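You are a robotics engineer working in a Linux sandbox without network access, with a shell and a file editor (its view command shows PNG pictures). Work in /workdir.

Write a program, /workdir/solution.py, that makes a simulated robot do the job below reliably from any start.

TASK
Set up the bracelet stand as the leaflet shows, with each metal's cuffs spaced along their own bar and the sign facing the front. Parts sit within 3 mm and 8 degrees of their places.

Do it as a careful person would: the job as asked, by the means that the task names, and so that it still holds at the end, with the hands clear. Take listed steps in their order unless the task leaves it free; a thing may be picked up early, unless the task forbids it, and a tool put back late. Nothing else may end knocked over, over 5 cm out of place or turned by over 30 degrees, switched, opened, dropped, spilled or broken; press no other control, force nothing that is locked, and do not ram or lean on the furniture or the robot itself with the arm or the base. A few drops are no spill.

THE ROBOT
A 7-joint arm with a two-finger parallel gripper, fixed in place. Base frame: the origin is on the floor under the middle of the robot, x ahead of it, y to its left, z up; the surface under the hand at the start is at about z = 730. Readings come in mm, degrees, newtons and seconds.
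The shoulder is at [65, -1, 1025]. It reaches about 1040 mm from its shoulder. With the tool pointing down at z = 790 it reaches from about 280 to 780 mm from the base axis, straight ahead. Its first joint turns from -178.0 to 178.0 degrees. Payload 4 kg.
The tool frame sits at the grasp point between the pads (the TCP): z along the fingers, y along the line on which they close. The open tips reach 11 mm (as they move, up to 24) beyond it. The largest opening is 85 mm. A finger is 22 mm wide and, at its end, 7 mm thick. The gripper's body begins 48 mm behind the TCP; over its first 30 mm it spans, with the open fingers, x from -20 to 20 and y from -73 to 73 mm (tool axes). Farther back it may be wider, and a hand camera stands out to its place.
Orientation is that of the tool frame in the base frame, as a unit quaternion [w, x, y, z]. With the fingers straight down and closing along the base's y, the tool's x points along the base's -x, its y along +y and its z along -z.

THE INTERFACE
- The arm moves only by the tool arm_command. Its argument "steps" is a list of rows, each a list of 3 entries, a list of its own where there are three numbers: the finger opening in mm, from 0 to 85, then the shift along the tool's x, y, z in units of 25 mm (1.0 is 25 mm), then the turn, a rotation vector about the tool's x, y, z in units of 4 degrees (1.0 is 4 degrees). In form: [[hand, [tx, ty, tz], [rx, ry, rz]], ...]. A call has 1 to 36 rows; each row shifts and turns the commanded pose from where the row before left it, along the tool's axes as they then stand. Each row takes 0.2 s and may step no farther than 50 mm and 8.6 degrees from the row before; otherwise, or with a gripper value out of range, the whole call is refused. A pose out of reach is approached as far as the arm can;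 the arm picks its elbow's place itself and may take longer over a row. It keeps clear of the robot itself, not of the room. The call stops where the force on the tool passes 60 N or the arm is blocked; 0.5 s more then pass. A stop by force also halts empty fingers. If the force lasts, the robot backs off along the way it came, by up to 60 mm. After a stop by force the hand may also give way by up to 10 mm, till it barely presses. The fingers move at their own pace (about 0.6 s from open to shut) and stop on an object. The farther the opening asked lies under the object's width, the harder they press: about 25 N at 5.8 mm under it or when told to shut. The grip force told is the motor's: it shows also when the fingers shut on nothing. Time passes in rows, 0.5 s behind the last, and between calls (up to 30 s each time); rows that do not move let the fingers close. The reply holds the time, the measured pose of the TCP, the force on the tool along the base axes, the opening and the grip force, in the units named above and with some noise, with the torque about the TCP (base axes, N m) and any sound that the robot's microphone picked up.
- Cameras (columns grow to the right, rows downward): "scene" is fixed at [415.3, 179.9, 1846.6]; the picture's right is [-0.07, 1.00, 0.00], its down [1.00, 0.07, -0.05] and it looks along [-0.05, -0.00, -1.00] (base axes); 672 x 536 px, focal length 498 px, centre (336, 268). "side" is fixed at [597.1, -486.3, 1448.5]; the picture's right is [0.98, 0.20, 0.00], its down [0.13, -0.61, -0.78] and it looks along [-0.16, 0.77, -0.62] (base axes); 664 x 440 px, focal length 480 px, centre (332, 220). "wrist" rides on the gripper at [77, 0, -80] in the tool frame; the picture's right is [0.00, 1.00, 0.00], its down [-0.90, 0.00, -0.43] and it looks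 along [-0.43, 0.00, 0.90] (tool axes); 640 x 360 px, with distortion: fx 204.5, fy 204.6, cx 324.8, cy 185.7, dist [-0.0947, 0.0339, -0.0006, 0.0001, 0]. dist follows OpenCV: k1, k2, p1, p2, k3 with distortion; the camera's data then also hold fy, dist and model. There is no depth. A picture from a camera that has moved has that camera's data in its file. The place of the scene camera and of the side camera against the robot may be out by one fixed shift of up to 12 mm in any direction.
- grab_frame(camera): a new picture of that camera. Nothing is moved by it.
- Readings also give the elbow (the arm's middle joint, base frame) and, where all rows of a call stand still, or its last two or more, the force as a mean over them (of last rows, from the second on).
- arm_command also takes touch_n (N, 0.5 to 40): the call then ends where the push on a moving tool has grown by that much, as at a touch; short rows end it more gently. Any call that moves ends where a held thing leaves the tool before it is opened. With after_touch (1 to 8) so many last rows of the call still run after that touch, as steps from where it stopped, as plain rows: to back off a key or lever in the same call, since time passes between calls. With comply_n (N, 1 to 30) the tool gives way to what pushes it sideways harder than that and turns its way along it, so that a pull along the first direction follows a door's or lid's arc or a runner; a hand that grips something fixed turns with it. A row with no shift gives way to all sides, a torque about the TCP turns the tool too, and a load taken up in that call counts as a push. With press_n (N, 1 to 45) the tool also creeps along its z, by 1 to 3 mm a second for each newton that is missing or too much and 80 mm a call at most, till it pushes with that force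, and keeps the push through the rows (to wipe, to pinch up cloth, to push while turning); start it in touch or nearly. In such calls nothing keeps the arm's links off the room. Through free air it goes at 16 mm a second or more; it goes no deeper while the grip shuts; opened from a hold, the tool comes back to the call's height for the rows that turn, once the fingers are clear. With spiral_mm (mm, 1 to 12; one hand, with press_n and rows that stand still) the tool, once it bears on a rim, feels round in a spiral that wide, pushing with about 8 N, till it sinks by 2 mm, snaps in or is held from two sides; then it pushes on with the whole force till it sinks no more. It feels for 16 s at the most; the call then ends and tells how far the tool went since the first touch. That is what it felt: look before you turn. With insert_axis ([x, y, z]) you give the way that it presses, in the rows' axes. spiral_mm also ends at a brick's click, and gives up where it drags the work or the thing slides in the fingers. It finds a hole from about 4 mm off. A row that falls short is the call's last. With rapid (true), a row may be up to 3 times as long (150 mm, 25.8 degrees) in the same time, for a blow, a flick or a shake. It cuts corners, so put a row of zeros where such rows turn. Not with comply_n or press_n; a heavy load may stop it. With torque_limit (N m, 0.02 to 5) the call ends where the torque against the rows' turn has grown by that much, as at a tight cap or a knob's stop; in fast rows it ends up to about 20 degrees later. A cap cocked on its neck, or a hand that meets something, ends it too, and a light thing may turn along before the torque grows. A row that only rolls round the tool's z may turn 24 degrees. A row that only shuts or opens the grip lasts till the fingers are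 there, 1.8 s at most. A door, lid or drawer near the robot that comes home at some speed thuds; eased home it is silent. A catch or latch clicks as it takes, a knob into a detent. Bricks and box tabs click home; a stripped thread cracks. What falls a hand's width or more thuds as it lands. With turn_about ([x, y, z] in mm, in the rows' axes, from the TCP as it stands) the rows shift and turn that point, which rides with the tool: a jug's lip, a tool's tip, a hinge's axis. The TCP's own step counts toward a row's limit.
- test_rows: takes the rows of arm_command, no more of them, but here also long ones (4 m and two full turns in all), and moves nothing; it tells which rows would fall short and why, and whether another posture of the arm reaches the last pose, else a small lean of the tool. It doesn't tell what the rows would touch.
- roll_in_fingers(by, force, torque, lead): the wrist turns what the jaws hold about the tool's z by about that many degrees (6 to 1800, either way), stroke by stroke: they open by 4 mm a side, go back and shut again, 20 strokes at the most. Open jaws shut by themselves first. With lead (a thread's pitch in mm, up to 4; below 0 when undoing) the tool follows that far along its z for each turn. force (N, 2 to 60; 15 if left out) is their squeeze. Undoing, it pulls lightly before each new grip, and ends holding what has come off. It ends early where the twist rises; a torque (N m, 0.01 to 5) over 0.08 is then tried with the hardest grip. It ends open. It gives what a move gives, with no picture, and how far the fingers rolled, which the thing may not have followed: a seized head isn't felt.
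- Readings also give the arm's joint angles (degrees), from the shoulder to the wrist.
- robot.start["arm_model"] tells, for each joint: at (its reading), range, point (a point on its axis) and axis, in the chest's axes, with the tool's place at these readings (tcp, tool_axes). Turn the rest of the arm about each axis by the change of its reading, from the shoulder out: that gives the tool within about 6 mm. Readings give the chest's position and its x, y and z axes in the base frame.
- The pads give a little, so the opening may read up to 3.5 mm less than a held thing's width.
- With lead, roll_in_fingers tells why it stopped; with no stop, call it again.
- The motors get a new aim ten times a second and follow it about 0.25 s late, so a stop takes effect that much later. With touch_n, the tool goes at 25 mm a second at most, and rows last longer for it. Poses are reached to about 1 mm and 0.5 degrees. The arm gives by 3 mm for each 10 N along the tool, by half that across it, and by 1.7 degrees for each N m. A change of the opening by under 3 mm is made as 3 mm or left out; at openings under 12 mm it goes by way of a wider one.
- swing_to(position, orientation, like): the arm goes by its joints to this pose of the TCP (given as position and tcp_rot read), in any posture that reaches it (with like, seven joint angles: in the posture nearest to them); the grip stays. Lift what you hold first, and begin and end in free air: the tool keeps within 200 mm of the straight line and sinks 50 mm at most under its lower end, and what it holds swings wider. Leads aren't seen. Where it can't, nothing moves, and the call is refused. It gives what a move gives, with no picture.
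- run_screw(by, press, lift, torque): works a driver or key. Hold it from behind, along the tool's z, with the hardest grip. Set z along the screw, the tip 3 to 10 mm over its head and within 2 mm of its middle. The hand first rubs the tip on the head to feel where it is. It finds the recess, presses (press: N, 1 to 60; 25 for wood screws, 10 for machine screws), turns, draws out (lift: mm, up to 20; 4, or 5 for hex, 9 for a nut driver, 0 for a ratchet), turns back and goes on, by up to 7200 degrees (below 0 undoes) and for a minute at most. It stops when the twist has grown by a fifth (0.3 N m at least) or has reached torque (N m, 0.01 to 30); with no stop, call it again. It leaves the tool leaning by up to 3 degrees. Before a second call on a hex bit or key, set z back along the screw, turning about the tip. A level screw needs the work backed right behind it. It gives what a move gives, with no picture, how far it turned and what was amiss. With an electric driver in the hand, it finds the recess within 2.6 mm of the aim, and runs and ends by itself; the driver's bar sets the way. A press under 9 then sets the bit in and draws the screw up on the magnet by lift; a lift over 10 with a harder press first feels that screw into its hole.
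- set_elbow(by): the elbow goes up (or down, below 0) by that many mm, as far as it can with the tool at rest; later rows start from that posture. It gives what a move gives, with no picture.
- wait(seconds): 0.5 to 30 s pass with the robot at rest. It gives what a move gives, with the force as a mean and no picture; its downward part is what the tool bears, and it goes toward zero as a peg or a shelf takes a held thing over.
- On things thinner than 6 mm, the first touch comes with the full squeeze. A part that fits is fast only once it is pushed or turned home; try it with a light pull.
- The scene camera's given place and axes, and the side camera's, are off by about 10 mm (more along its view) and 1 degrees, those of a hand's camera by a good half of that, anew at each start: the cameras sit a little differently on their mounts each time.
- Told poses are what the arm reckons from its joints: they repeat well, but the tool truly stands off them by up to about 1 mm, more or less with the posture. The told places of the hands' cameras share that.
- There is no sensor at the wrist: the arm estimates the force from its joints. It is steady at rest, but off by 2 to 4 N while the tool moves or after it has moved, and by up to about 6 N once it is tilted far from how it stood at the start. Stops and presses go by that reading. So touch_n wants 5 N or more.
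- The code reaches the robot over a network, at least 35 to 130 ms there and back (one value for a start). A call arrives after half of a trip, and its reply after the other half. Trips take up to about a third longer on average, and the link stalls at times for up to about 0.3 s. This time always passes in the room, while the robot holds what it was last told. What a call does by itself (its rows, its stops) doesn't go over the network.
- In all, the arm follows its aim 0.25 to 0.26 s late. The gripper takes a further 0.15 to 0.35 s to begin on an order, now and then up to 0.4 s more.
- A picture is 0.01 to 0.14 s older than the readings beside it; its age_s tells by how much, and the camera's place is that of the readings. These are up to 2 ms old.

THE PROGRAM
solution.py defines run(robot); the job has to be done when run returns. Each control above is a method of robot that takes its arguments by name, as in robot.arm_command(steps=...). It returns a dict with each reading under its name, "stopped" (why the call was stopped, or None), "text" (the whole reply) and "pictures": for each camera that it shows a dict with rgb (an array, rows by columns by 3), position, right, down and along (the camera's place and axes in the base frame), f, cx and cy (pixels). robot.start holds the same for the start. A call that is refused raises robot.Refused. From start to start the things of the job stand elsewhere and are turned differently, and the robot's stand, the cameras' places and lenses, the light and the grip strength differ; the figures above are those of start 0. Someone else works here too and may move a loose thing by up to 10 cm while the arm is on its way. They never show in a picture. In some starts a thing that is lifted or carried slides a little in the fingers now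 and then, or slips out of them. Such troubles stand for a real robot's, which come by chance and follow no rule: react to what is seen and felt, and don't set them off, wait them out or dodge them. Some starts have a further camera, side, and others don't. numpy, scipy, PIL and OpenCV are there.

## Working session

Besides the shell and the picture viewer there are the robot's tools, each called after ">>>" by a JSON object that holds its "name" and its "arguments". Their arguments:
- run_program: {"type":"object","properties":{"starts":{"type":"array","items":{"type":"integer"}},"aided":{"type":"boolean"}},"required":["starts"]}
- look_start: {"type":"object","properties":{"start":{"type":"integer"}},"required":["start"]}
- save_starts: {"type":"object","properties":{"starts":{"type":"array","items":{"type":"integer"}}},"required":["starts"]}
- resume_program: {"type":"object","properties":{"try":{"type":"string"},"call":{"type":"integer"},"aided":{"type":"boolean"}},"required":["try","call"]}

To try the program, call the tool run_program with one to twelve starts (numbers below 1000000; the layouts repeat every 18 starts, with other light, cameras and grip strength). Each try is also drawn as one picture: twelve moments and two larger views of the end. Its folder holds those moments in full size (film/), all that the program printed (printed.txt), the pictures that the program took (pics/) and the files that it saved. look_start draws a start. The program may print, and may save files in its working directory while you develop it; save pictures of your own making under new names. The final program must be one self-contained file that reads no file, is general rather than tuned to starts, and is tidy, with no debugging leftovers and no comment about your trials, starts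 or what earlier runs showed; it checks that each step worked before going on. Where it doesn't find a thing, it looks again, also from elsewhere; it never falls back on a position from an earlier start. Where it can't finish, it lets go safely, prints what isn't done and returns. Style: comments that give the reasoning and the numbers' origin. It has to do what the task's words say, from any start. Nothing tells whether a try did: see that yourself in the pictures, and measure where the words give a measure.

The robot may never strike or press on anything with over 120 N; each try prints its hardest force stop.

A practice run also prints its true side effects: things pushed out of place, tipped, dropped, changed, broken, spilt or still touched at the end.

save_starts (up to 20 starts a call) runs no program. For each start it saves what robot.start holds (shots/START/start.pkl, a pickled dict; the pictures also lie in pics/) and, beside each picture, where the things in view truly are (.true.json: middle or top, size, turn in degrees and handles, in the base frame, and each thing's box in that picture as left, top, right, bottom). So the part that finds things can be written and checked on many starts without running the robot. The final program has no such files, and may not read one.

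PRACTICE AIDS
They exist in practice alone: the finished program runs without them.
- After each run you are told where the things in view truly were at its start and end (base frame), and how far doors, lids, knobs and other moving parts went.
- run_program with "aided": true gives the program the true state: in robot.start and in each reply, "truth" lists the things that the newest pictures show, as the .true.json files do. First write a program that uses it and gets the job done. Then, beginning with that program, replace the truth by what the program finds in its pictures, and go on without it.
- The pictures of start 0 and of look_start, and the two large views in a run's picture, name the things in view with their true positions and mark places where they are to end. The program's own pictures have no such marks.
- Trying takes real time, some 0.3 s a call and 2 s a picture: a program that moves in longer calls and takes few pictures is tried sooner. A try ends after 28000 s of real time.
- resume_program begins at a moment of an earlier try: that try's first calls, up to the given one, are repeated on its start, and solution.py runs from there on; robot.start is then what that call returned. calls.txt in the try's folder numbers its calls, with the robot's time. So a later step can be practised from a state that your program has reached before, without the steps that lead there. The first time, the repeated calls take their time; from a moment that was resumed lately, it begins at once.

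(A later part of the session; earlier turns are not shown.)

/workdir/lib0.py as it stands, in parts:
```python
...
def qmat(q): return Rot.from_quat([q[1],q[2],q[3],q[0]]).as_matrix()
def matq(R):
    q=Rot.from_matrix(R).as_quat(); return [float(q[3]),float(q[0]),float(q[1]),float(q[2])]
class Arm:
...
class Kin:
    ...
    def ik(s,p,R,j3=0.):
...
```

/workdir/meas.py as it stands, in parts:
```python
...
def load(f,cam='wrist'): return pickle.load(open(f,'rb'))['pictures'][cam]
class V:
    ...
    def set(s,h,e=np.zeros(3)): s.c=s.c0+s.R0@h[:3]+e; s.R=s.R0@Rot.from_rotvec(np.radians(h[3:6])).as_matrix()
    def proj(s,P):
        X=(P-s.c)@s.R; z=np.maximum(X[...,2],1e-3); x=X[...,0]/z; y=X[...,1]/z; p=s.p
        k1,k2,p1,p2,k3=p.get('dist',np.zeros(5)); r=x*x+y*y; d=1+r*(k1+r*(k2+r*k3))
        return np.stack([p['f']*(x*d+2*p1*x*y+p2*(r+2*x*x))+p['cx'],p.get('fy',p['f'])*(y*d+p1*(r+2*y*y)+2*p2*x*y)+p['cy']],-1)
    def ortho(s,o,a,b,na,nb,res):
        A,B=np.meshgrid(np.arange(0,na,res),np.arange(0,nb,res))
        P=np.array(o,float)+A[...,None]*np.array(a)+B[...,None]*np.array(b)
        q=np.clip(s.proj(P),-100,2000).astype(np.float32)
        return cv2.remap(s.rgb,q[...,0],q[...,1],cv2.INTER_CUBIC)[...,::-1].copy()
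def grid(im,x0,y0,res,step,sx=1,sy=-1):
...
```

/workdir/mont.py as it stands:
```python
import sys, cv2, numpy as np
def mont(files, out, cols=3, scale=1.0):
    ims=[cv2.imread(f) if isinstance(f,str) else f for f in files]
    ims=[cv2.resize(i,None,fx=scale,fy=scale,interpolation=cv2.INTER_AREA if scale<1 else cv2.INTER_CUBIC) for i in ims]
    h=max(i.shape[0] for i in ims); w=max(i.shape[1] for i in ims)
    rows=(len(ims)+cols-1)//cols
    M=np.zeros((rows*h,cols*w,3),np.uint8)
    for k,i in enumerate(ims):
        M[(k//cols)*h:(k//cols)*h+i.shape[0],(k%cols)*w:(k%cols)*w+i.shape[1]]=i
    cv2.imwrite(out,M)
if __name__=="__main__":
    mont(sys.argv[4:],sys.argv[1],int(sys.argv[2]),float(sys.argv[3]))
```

View /workdir/v/a.png

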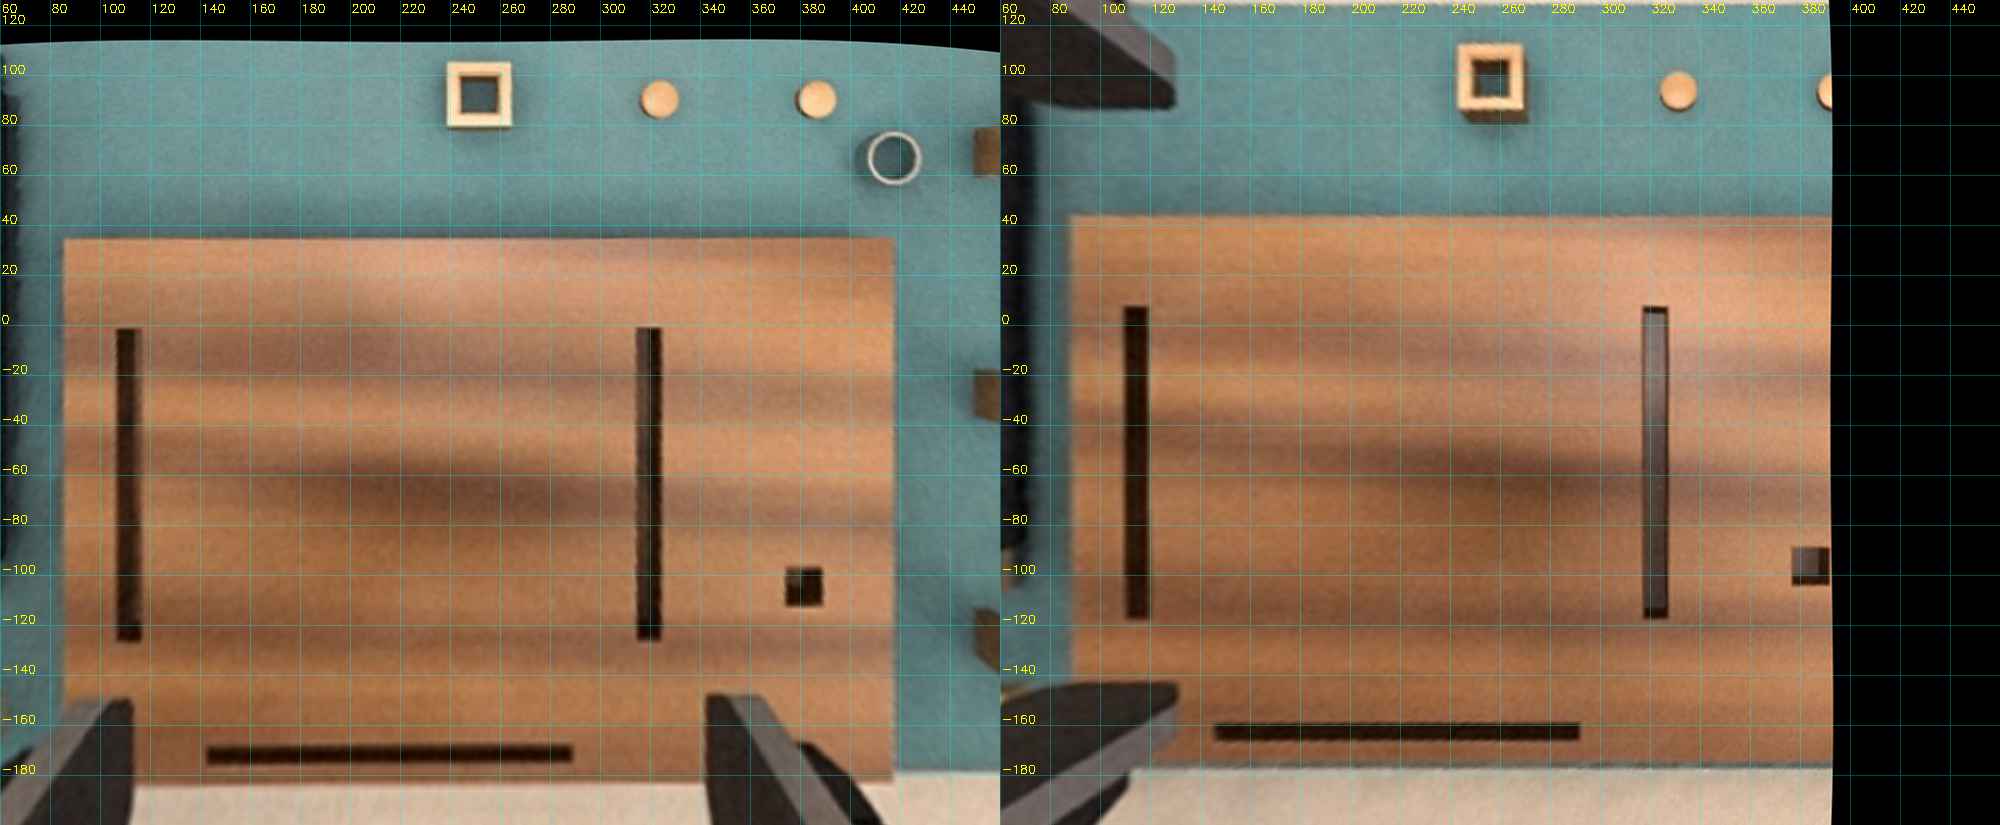

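```bash
cd /workdir; cat >> meas.py <<'E'
def finger_mask(v):
    m=np.zeros(v.rgb.shape[:2],np.uint8)
    cv2.fillPoly(m,[np.array([(0,360),(60,320),(150,290),(205,225),(255,225),(255,275),(225,360)]),np.array([(640,360),(590,320),(490,290),(435,225),(385,225),(385,275),(415,360)])],1)
    return m
def blocked(c,P,boxes):
    out=np.zeros(len(P),bool); d=c-P
    for lo,hi in boxes:
        with np.errstate(all='ignore'):
            t0=(np.array(lo)-P)/d; t1=(np.array(hi)-P)/d
        tn=np.minimum(t0,t1).max(1); tf=np.maximum(t0,t1).min(1)
        out|=(tn<tf)&(tf>0.01)&(tn<1)&(tn>0.004)
    return out
def samples(segs,counts=None,sp=4):
    # segs: (A,B,pol) ; pol=+1: brighter on left of A->B seen from camera ; 0 any
    if counts is None: counts=[max(2,int(np.linalg.norm(np.subtract(s[1],s[0]))/sp)) for s in segs]
    P=[];T=[];I=[]
    for i,(s,n) in enumerate(zip(segs,counts)):
        a,b=np.array(s[0],float),np.array(s[1],float); L=np.linalg.norm(b-a); m=min(0.3,2/L)
        t=np.linspace(m,1-m,n)[:,None]; P.append(a+t*(b-a)); T.append(np.tile((b-a)/L,(n,1))); I+=[i]*n
    return np.vstack(P),np.vstack(T),np.array(I),counts
def search(v,P,T,pol,rng,thr=6):
    q=v.proj(P); t=v.proj(P+0.2*T)-q; t/=np.linalg.norm(t,axis=1)[:,None]+1e-9; n=np.c_[t[:,1],-t[:,0]]
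    X=(P-v.c)@v.R
    ok=(X[:,2]>20)&(q[:,0]>6)&(q[:,0]<634)&(q[:,1]>6)&(q[:,1]<354)&(np.hypot(X[:,0],X[:,1])<1.75*X[:,2])
    qi=np.clip(q,0,[639,359]).astype(int); ok&=finger_mask(v)[qi[:,1],qi[:,0]]==0
    s=np.arange(-rng-0.5,rng+0.51,0.25)
    pr=0
    for k in (-1,0,1):
        g=np.clip(q[:,None]+k*t[:,None]+s[None,:,None]*n[:,None],-9,999).astype(np.float32)
        pr=pr+np.stack([map_coordinates(v.f[...,c],[g[...,1],g[...,0]],order=1,mode='nearest') for c in range(3)],-1)/3
    G=pr[:,4:]-pr[:,:-4]; s=s[2:-2]
    m=np.linalg.norm(G,axis=2); m=np.where(pol[:,None]*G[...,0]>=0,m,0)
    k=(m*np.exp(-0.5*(s/rng)**2)).argmax(1); r=np.arange(len(P))
    for _ in range(3):
        k=np.clip(k,1,len(s)-2); k=k+(m[r,k+1]>m[r,k])*1-((m[r,k-1]>m[r,k])&(m[r,k+1]<=m[r,k]))*1
    ok&=(k>1)&(k<len(s)-2)&(m[r,np.clip(k,0,len(s)-1)]>thr); k=np.clip(k,2,len(s)-3)
    a,b,c=m[r,k-2],m[r,k],m[r,k+2]; off=s[k]+0.5*np.clip(0.5*(a-c)/np.minimum(a-2*b+c,-1e-6),-1,1)
    return ok,q+off[:,None]*n,n
def fit(views,model,par,free,h,fit_h=True,rngs=(8,5,3,2,2),boxes=(),E=None,fit_e=False,sp=4):
    par=dict(par); E=np.zeros((len(views),3)) if E is None else E.copy()
    for it,rng in enumerate(rngs):
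        segs=model(par); P,T,I,cnt=samples(segs,sp=sp); pol=np.array([s[2] for s in segs])[I]; obs=[]
        for v,e in zip(views,E):
            v.set(h,e); ok,q,n=search(v,P,T,pol,rng); ok&=~blocked(v.c,P,boxes)
            for i,s in enumerate(segs):
                if len(s)>3 and not s[3](v.c): ok[I==i]=False
            obs.append((ok,q[ok],n[ok]))
        def res(x):
            p=dict(par); p.update(zip(free,x)); hh=x[len(free):len(free)+6] if fit_h else h
            ee=x[-3*len(views):].reshape(-1,3) if fit_e else E
            P=samples(model(p),cnt)[0]; out=[]
            for v,e,(ok,q,n) in zip(views,ee,obs):
                v.set(hh,e); out.append(((v.proj(P[ok])-q)*n).sum(1))
            out.append((x[:len(free)]-np.array([par[k] for k in free]))*0.02)
            if fit_e: out.append(ee.ravel()*0.6)
            return np.concatenate(out)
        x0=np.r_[[par[k] for k in free],h if fit_h else [],E.ravel() if fit_e else []]
        r=least_squares(res,x0,loss='soft_l1' if rng>3 else 'cauchy',f_scale=0.4,max_nfev=12,diff_step=None)
        par.update(zip(free,r.x)); 
        if fit_h: h=r.x[len(free):len(free)+6]
        if fit_e: E=r.x[-3*len(views):].reshape(-1,3)
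        print(rng,len(r.fun),np.median(np.abs(r.fun)).round(3),np.round(h,2))
    for v,e in zip(views,E): v.set(h,e)
    print({k:round(float(par[k]),2) for k in free})
    return par,h,E
def draw(v,segs,sc=2):
    im=cv2.resize(v.rgb[...,::-1],None,fx=sc,fy=sc,interpolation=cv2.INTER_CUBIC)
    P=samples(segs,sp=2)[0]; q=v.proj(P); X=(P-v.c)@v.R
    for (x,y),z in zip(((q+0.5)*sc-0.5),X[:,2]):
        if z>5 and 0<=x<im.shape[1]-1 and 0<=y<im.shape[0]-1: im[int(round(y)),int(round(x))]=(255,0,255)
    return im
def rect(u0,u1,v0,v1,z,pol):
    c=[(u0,v0,z),(u1,v0,z),(u1,v1,z),(u0,v1,z)]
    return [(c[i],c[(i+1)%4],pol) for i in range(4)]
E
cat > m1.py <<'E'
from meas import *
d='runs/005_start7/'
views=[V(load(d+f'c{k:02d}.pkl')) for k in range(33)]+[V(load(f'runs/003_start7/o{k}.pkl')) for k in range(5)]
def model(p):
    z=p['z']
    return rect(p['u0'],p['u1'],p['v0'],p['v1'],z,1)+rect(p['a']-p['w']/2,p['a']+p['w']/2,p['sv']-p['l']/2,p['sv']+p['l']/2,z,-1)+rect(p['b']-p['w']/2,p['b']+p['w']/2,p['sv']-p['l']/2,p['sv']+p['l']/2,z,-1)\
     +rect(p['gu']-p['gl']/2,p['gu']+p['gl']/2,p['gv']-p['gw']/2,p['gv']+p['gw']/2,z,-1)+rect(p['hu']-p['hw']/2,p['hu']+p['hw']/2,p['hv']-p['hw']/2,p['hv']+p['hw']/2,z,-1)\
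     +rect(p['m0'],p['m1'],p['n0'],p['n1'],p['mz'],-1)
par=dict(z=757,u0=90,u1=415,v0=-175,v1=42,a=114,b=320,w=10,l=122,sv=-57,gu=217,gl=143,gv=-164,gw=7,hu=380,hv=-98,hw=14,m0=-185,m1=680,n0=-200,n1=140,mz=739)
par,h,E=fit([views[k] for k in (6,7,8,9,10,14,15,35)],lambda p:model(p)[:-4],par,'z u0 u1 v0 v1 a b sv gu gv hu hv'.split(),np.zeros(6),rngs=(10,8,5,3))
par,h,E=fit(views,model,par,list(par),h,rngs=(10,6,3,2))
par,h,E=fit(views,model,par,list(par),h,rngs=(2,),fit_e=True,sp=6)
print(np.round(E,2).tolist())
pickle.dump((par,h,E),open('cal7.pkl','wb'))
mont([draw(views[k],model(par),1.5) for k in (3,10,18,25)],'v/a.png',2,1)
E
time python3 m1.py
```

```text
10 2851 0.504 [ 1.83 -1.97  0.6  -0.1   0.67  0.21]
8 3081 0.225 [ 4.93 -4.27  6.38 -0.21  0.1   0.13]
5 2970 0.2 [ 4.86 -5.58  9.75 -0.14  0.11  0.14]
3 2942 0.192 [ 4.86 -5.12  9.24 -0.12  0.11  0.14]
{'z': 753.27, 'u0': 96.79, 'u1': 416.61, 'v0': -175.07, 'v1': 35.04, 'a': 121.86, 'b': 321.88, 'sv': -60.2, 'gu': 221.22, 'gv': -163.52, 'hu': 381.73, 'hv': -99.77}
10 14920 0.455 [ 4.47 -3.01  5.84 -0.07  0.2   0.16]
6 16039 0.319 [ 4.5  -2.8   5.91  0.02  0.2   0.16]
3 15737 0.27 [ 4.49 -2.76  5.74  0.01  0.21  0.14]
2 15238 0.252 [ 4.51 -2.78  5.72  0.    0.21  0.14]
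{'z': 757.2, 'u0': 97.01, 'u1': 416.71, 'v0': -175.24, 'v1': 34.95, 'a': 122.04, 'b': 321.88, 'w': 9.79, 'l': 120.5, 'sv': -59.78, 'gu': 222.0, 'gl': 141.31, 'gv': -163.64, 'gw': 6.87, 'hu': 381.69, 'hv': -99.67, 'hw': 14.57, 'm0': -172.98, 'm1': 686.65, 'n0': -189.57, 'n1': 130.11, 'mz': 738.77}
2 10352 0.151 [ 4.58 -2.86  6.05  0.01  0.19  0.17]
{'z': 756.93, 'u0': 96.99, 'u1': 416.7, 'v0': -175.39, 'v1': 34.93, 'a': 122.03, 'b': 321.93, 'w': 9.72, 'l': 120.54, 'sv': -59.82, 'gu': 222.0, 'gl': 141.28, 'gv': -163.64, 'gw': 6.89, 'hu': 381.78, 'hv': -99.76, 'hw': 14.64, 'm0': -172.84, 'm1': 686.42, 'n0': -189.58, 'n1': 129.96, 'mz': 738.61}
[[-0.26, -0.1, 0.14], [0.06, 1.28, 0.32], [0.47, -0.46, 0.21], [-0.1, -0.14, 0.21], [-0.28, -0.77, 0.06], [0.09, -0.25, 0.29], [0.01, 0.07, 0.17], [0.01, -0.11, 0.01], [-0.15, -0.03, -0.15], [0.04, -0.01, 0.21], [0.11, 0.22, -0.27], [0.24, 0.1, 0.35], [0.68, -0.03, 0.19], [-0.05, 0.26, 0.09], [-0.58, 0.05, -0.15], [0.15, -0.03, 0.32], [0.26, 0.06, -0.19], [-0.36, -0.6, -0.13], [-0.34, -0.19, 0.35], [-0.43, 0.04, 0.08], [0.05, 0.05, -0.16], [0.09, 0.02, -0.73], [-0.13, 0.58, -0.07], [0.14, -0.11, 0.15], [-0.45, 0.8, 0.19], [0.66, -0.23, -0.32], [-0.69, 0.16, -0.05], [0.37, 0.09, 0.1], [-0.02, 0.27, -0.76], [-0.85, -0.14, 0.19], [-0.3, -0.27, -0.12], [0.23, 0.78, -0.14], [0.21, -0.16, -0.22], [0.03, -0.13, -0.05], [0.0, -0.17, 0.01], [0.63, -0.54, -0.47], [1.02, -0.12, 0.48], [-0.4, 0.39, 0.08]]
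real	0m10.644s
user	0m15.912s
sys	0m0.296s
```

View /workdir/v/a.png

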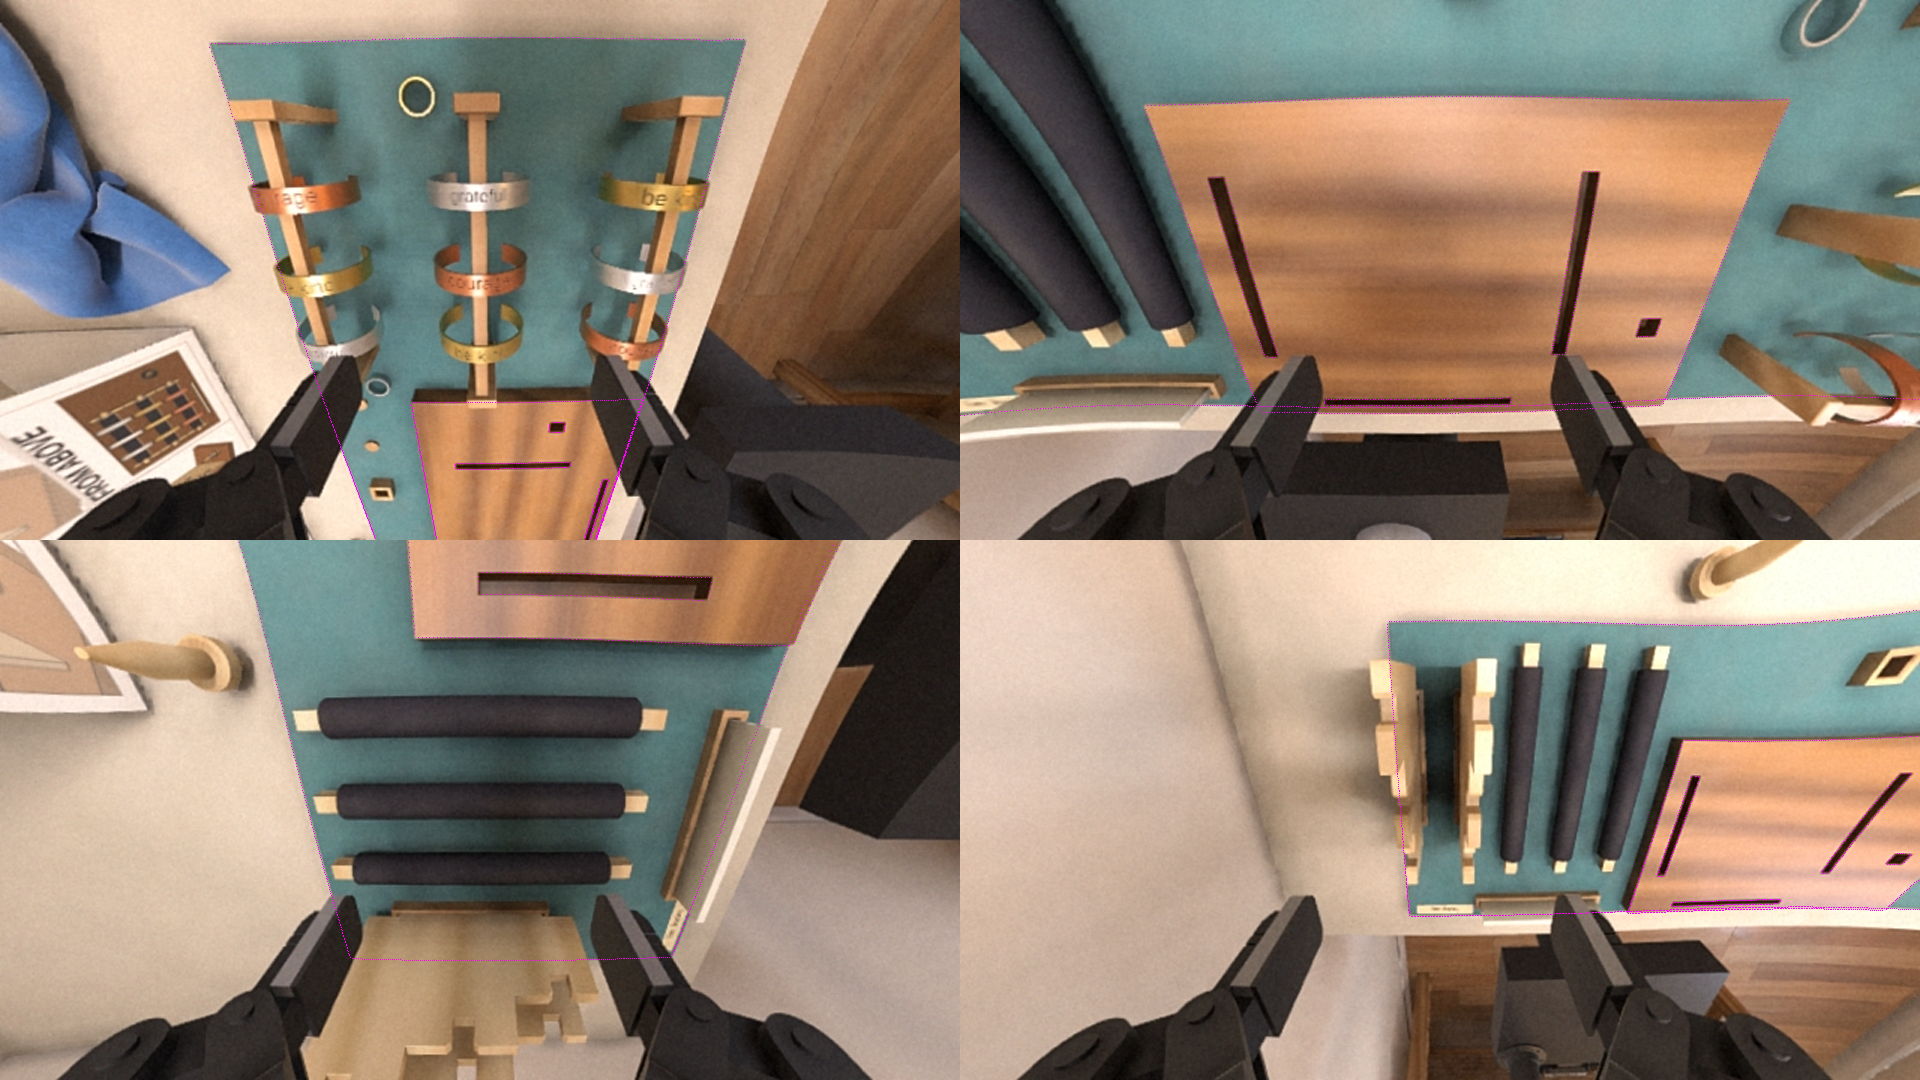

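```bash
cd /workdir; cat > m2.py <<'E'
from meas import *
d='runs/005_start7/'
par,h,E=pickle.load(open('cal7.pkl','rb'))
views=[V(load(d+f'c{k:02d}.pkl')) for k in range(33)]+[V(load(f'runs/003_start7/o{k}.pkl')) for k in range(5)]
for v,e in zip(views,E):
    v.c0=v.c0-np.array([222,-60,757]); v.set(h,e)
if __name__=='__main__':
    out=[grid(views[k].ortho((-324.5,-30,140),(0,1,0),(0,0,-1),200,170,0.2),-30,140,0.2,10) for k in (19,20)]
    out+=[grid(views[k].ortho((389.5,-20,70),(0,1,0),(0,0,-1),100,100,0.15),-20,70,0.15,10) for k in (4,)]
    out+=[grid(views[k].ortho((-135,172,60),(0,1,0),(0,0,-1),100,100,0.15),172,60,0.15,10) for k in (30,)]
    mont(out,'v/a.png',2,1)
E
python3 m2.py
```

```text
(no output)
```

View /workdir/v/a.png

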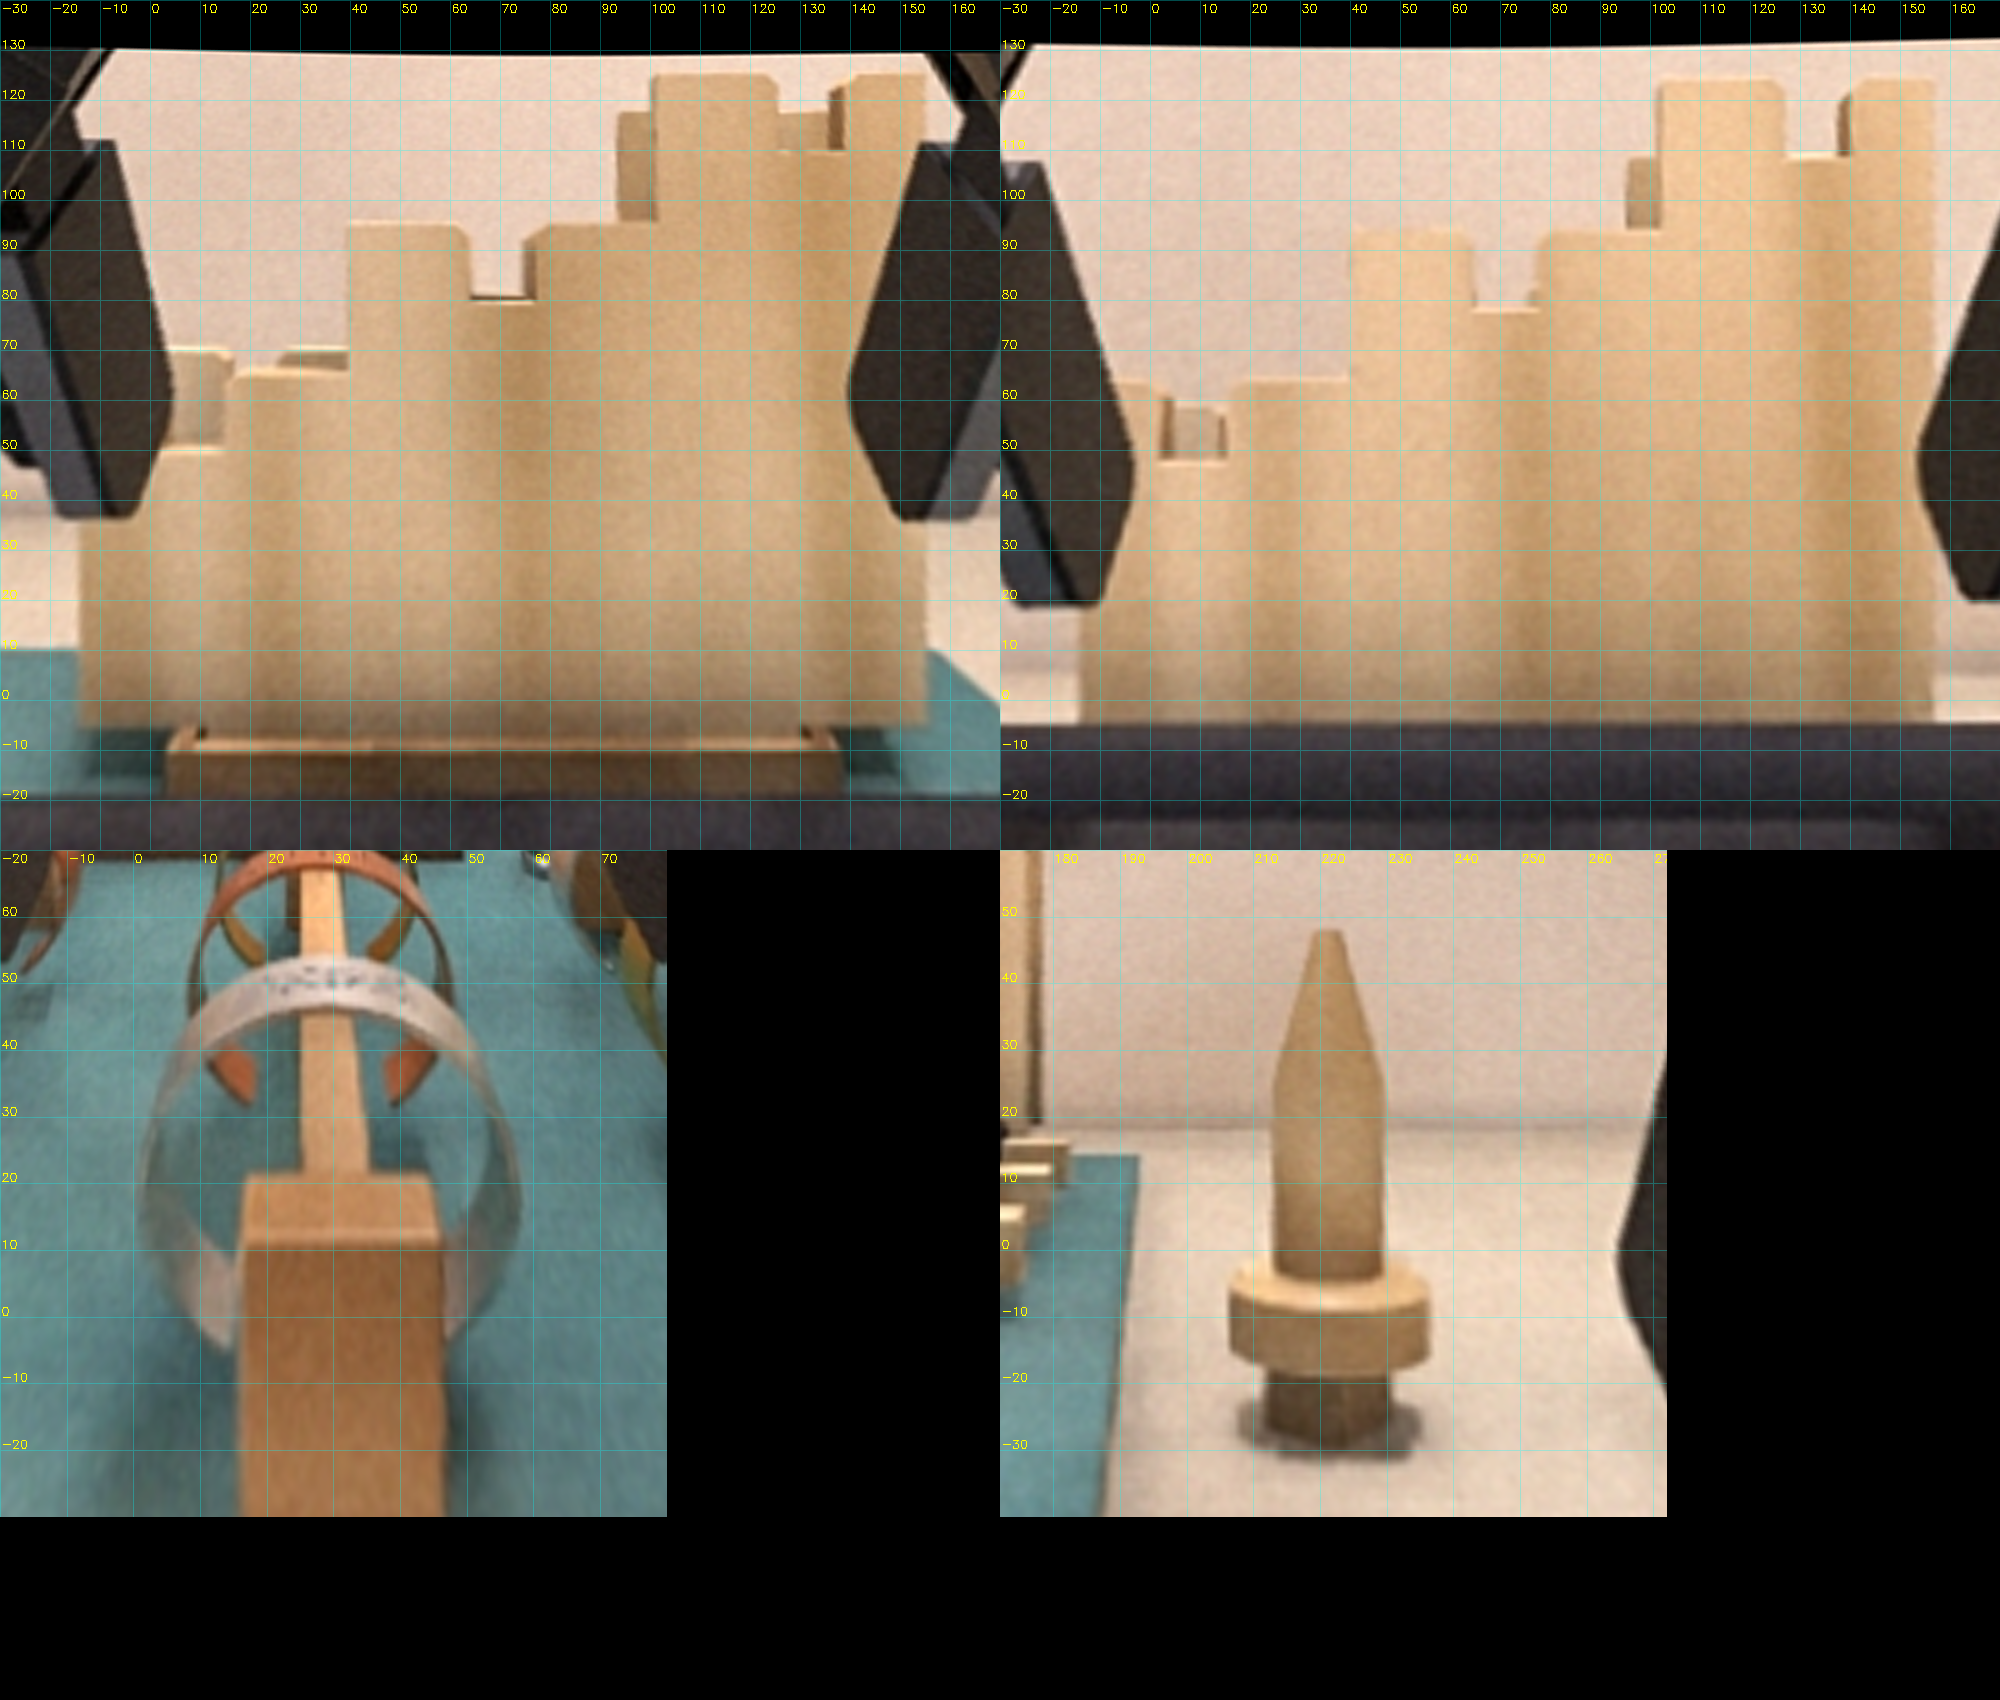

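```bash
cd /workdir; cat > exp3.py <<'E'
def run(robot):
    A=Arm(robot); K=Kin(robot.start)
    c=robot.start['pictures']['side']
    def swing(p,R):
        q=K.ik(p,R); print('ik',q)
        r=robot.swing_to(position=p.tolist(),orientation=matq(R),like=q.tolist())
        A.p,A.R=np.array(r['position']),qmat(r['tcp_rot']); print('swing',np.round(A.p-p,1),r['joint angles'],r['clock'],r['stopped'])
    p=c['position']+420*c['along']+90*c['down']
    z=c['down']
    k=0
    for x in (c['along'],c['right'],-c['along']):
        R=np.column_stack([x,np.cross(z,x),z]); R=Rot.from_matrix(R).as_matrix()
        swing(p,R)
        for g in ((85,30,6) if k!=3 else (6,)):
            A.g=g; r=robot.arm_command(steps=[[g,[0,0,0],[0,0,0]]]*4); print(r['gripper_width'],r['gripper_force'])
            s=robot.grab_frame(camera='side'); s['pose']=(r['position'],r['tcp_rot'],r['gripper_width']); pickle.dump(s,open(f'g{k}.pkl','wb'))
            s=robot.grab_frame(camera='wrist'); s['pose']=(r['position'],r['tcp_rot'],r['gripper_width']); pickle.dump(s,open(f'w{k}.pkl','wb'));k+=1
E
cat lib0.py exp3.py > solution.py
```

```text
(no output)
```

>>> {"name": "run_program", "arguments": {"starts": [0]}}

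```text
start 0: the program ran to its end; ended at 28 s after 24 calls; force stops 0; side effects: none; picture: runs/006_start0/film.png
truly, at the start (base frame, mm): stepped side middle [182.0, 583.0, 811.0], turned -45.0 degrees; stepped side middle [216.0, 549.0, 811.0], turned -45.0 degrees; velvet bar middle [245.0, 506.0, 751.0], turned 45.0 degrees; velvet bar middle [284.0, 467.0, 751.0], turned 45.0 degrees; velvet bar middle [323.0, 428.0, 751.0], turned 45.0 degrees; copper cuff middle [657.0, 52.0, 776.0], turned -45.0 degrees; copper cuff middle [552.0, 15.0, 776.0], turned -45.0 degrees; copper cuff middle [762.0, 88.0, 776.0], turned -45.0 degrees; brass cuff middle [620.0, -53.0, 776.0], turned -45.0 degrees; brass cuff middle [623.0, 86.0, 776.0], turned -45.0 degrees; brass cuff middle [728.0, 122.0, 776.0], turned -45.0 degrees; aluminium cuff middle [694.0, 156.0, 776.0], turned -45.0 degrees; aluminium cuff middle [691.0, 18.0, 776.0], turned -45.0 degrees; aluminium cuff middle [586.0, -19.0, 776.0], turned -45.0 degrees; shop sign middle [159.0, 363.0, 760.0], turned -45.0 degrees; ring post middle [684.0, 219.0, 776.0], turned 79.0 degrees
truly, at the end (base frame, mm): stepped side middle [182.0, 583.0, 811.0], turned -45.0 degrees; stepped side middle [216.0, 549.0, 811.0], turned -45.0 degrees; velvet bar middle [245.0, 506.0, 751.0], turned 45.0 degrees; velvet bar middle [284.0, 467.0, 751.0], turned 45.0 degrees; velvet bar middle [323.0, 428.0, 751.0], turned 45.0 degrees; copper cuff middle [657.0, 52.0, 776.0], turned -45.0 degrees; copper cuff middle [552.0, 15.0, 776.0], turned -45.0 degrees; copper cuff middle [762.0, 88.0, 776.0], turned -45.0 degrees; brass cuff middle [620.0, -53.0, 776.0], turned -45.0 degrees;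 brass cuff middle [623.0, 86.0, 776.0], turned -45.0 degrees; brass cuff middle [728.0, 122.0, 776.0], turned -45.0 degrees; aluminium cuff middle [694.0, 156.0, 776.0], turned -45.0 degrees; aluminium cuff middle [691.0, 18.0, 776.0], turned -45.0 degrees; aluminium cuff middle [586.0, -19.0, 776.0], turned -45.0 degrees; shop sign middle [159.0, 363.0, 760.0], turned -45.0 degrees; ring post middle [684.0, 219.0, 776.0], turned 79.0 degrees
ik [-4.13369223 18.96652182  0.         82.80008175 39.37499293 71.0258084
 94.9032326 ]
swing [-0.3 -0.2  0.1] [-3.9, 18.9, 0.4, 82.9, 39.2, 70.9, 95.1] 4.2 None
85.3 0.2
29.9 0.0
6.5 0.0
ik [-4.13482945 18.95427512  0.         82.82029197 39.37815126 71.02015238
  4.8959377 ]
swing [-0.1 -0.1  0.1] [-4.0, 18.8, 0.0, 83.2, 39.6, 70.7, 4.6] 15.0 None
6.5 0.1
ik [ -4.12553621  18.95426309   0.          82.83110386  39.37954918
  71.0163621  -85.11588222]
swing [-0.3 -0.6  0.5] [-4.4, 18.9, -0.4, 82.9, 39.6, 71.1, -85.4] 21.8 None
85.3 0.0
30.2 0.1
6.8 0.0
```

```bash
cd /workdir; cat > m3.py <<'E'
from meas import *
from lib0 import qmat
d='runs/006_start0/'
out=[]
for k in (4,5,6,3):
    s=pickle.load(open(d+f'g{k}.pkl','rb')); v=V(s['pictures']['side'],(0,0),0); p=np.array(s['pose'][0]); R=qmat(s['pose'][1])
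    a=R[:,0] if k==3 else R[:,1]
    im=v.ortho(p-a*130-R[:,2]*230,a,R[:,2],260,280,0.35)
    im=(255*(im/255.)**0.6).astype(np.uint8)
    out.append(grid(im,-130,-230,0.35,10 if 0 else 20,1,1))
mont(out,'v/a.png',2,1)
mont([(255*(load(d+f'w{k}.pkl')['rgb'][150:,100:540,::-1]/255.)**0.6).astype(np.uint8) for k in (0,1,2,3)],'v/b.png',2,2)
E
python3 m3.py
```

```text
(no output)
```

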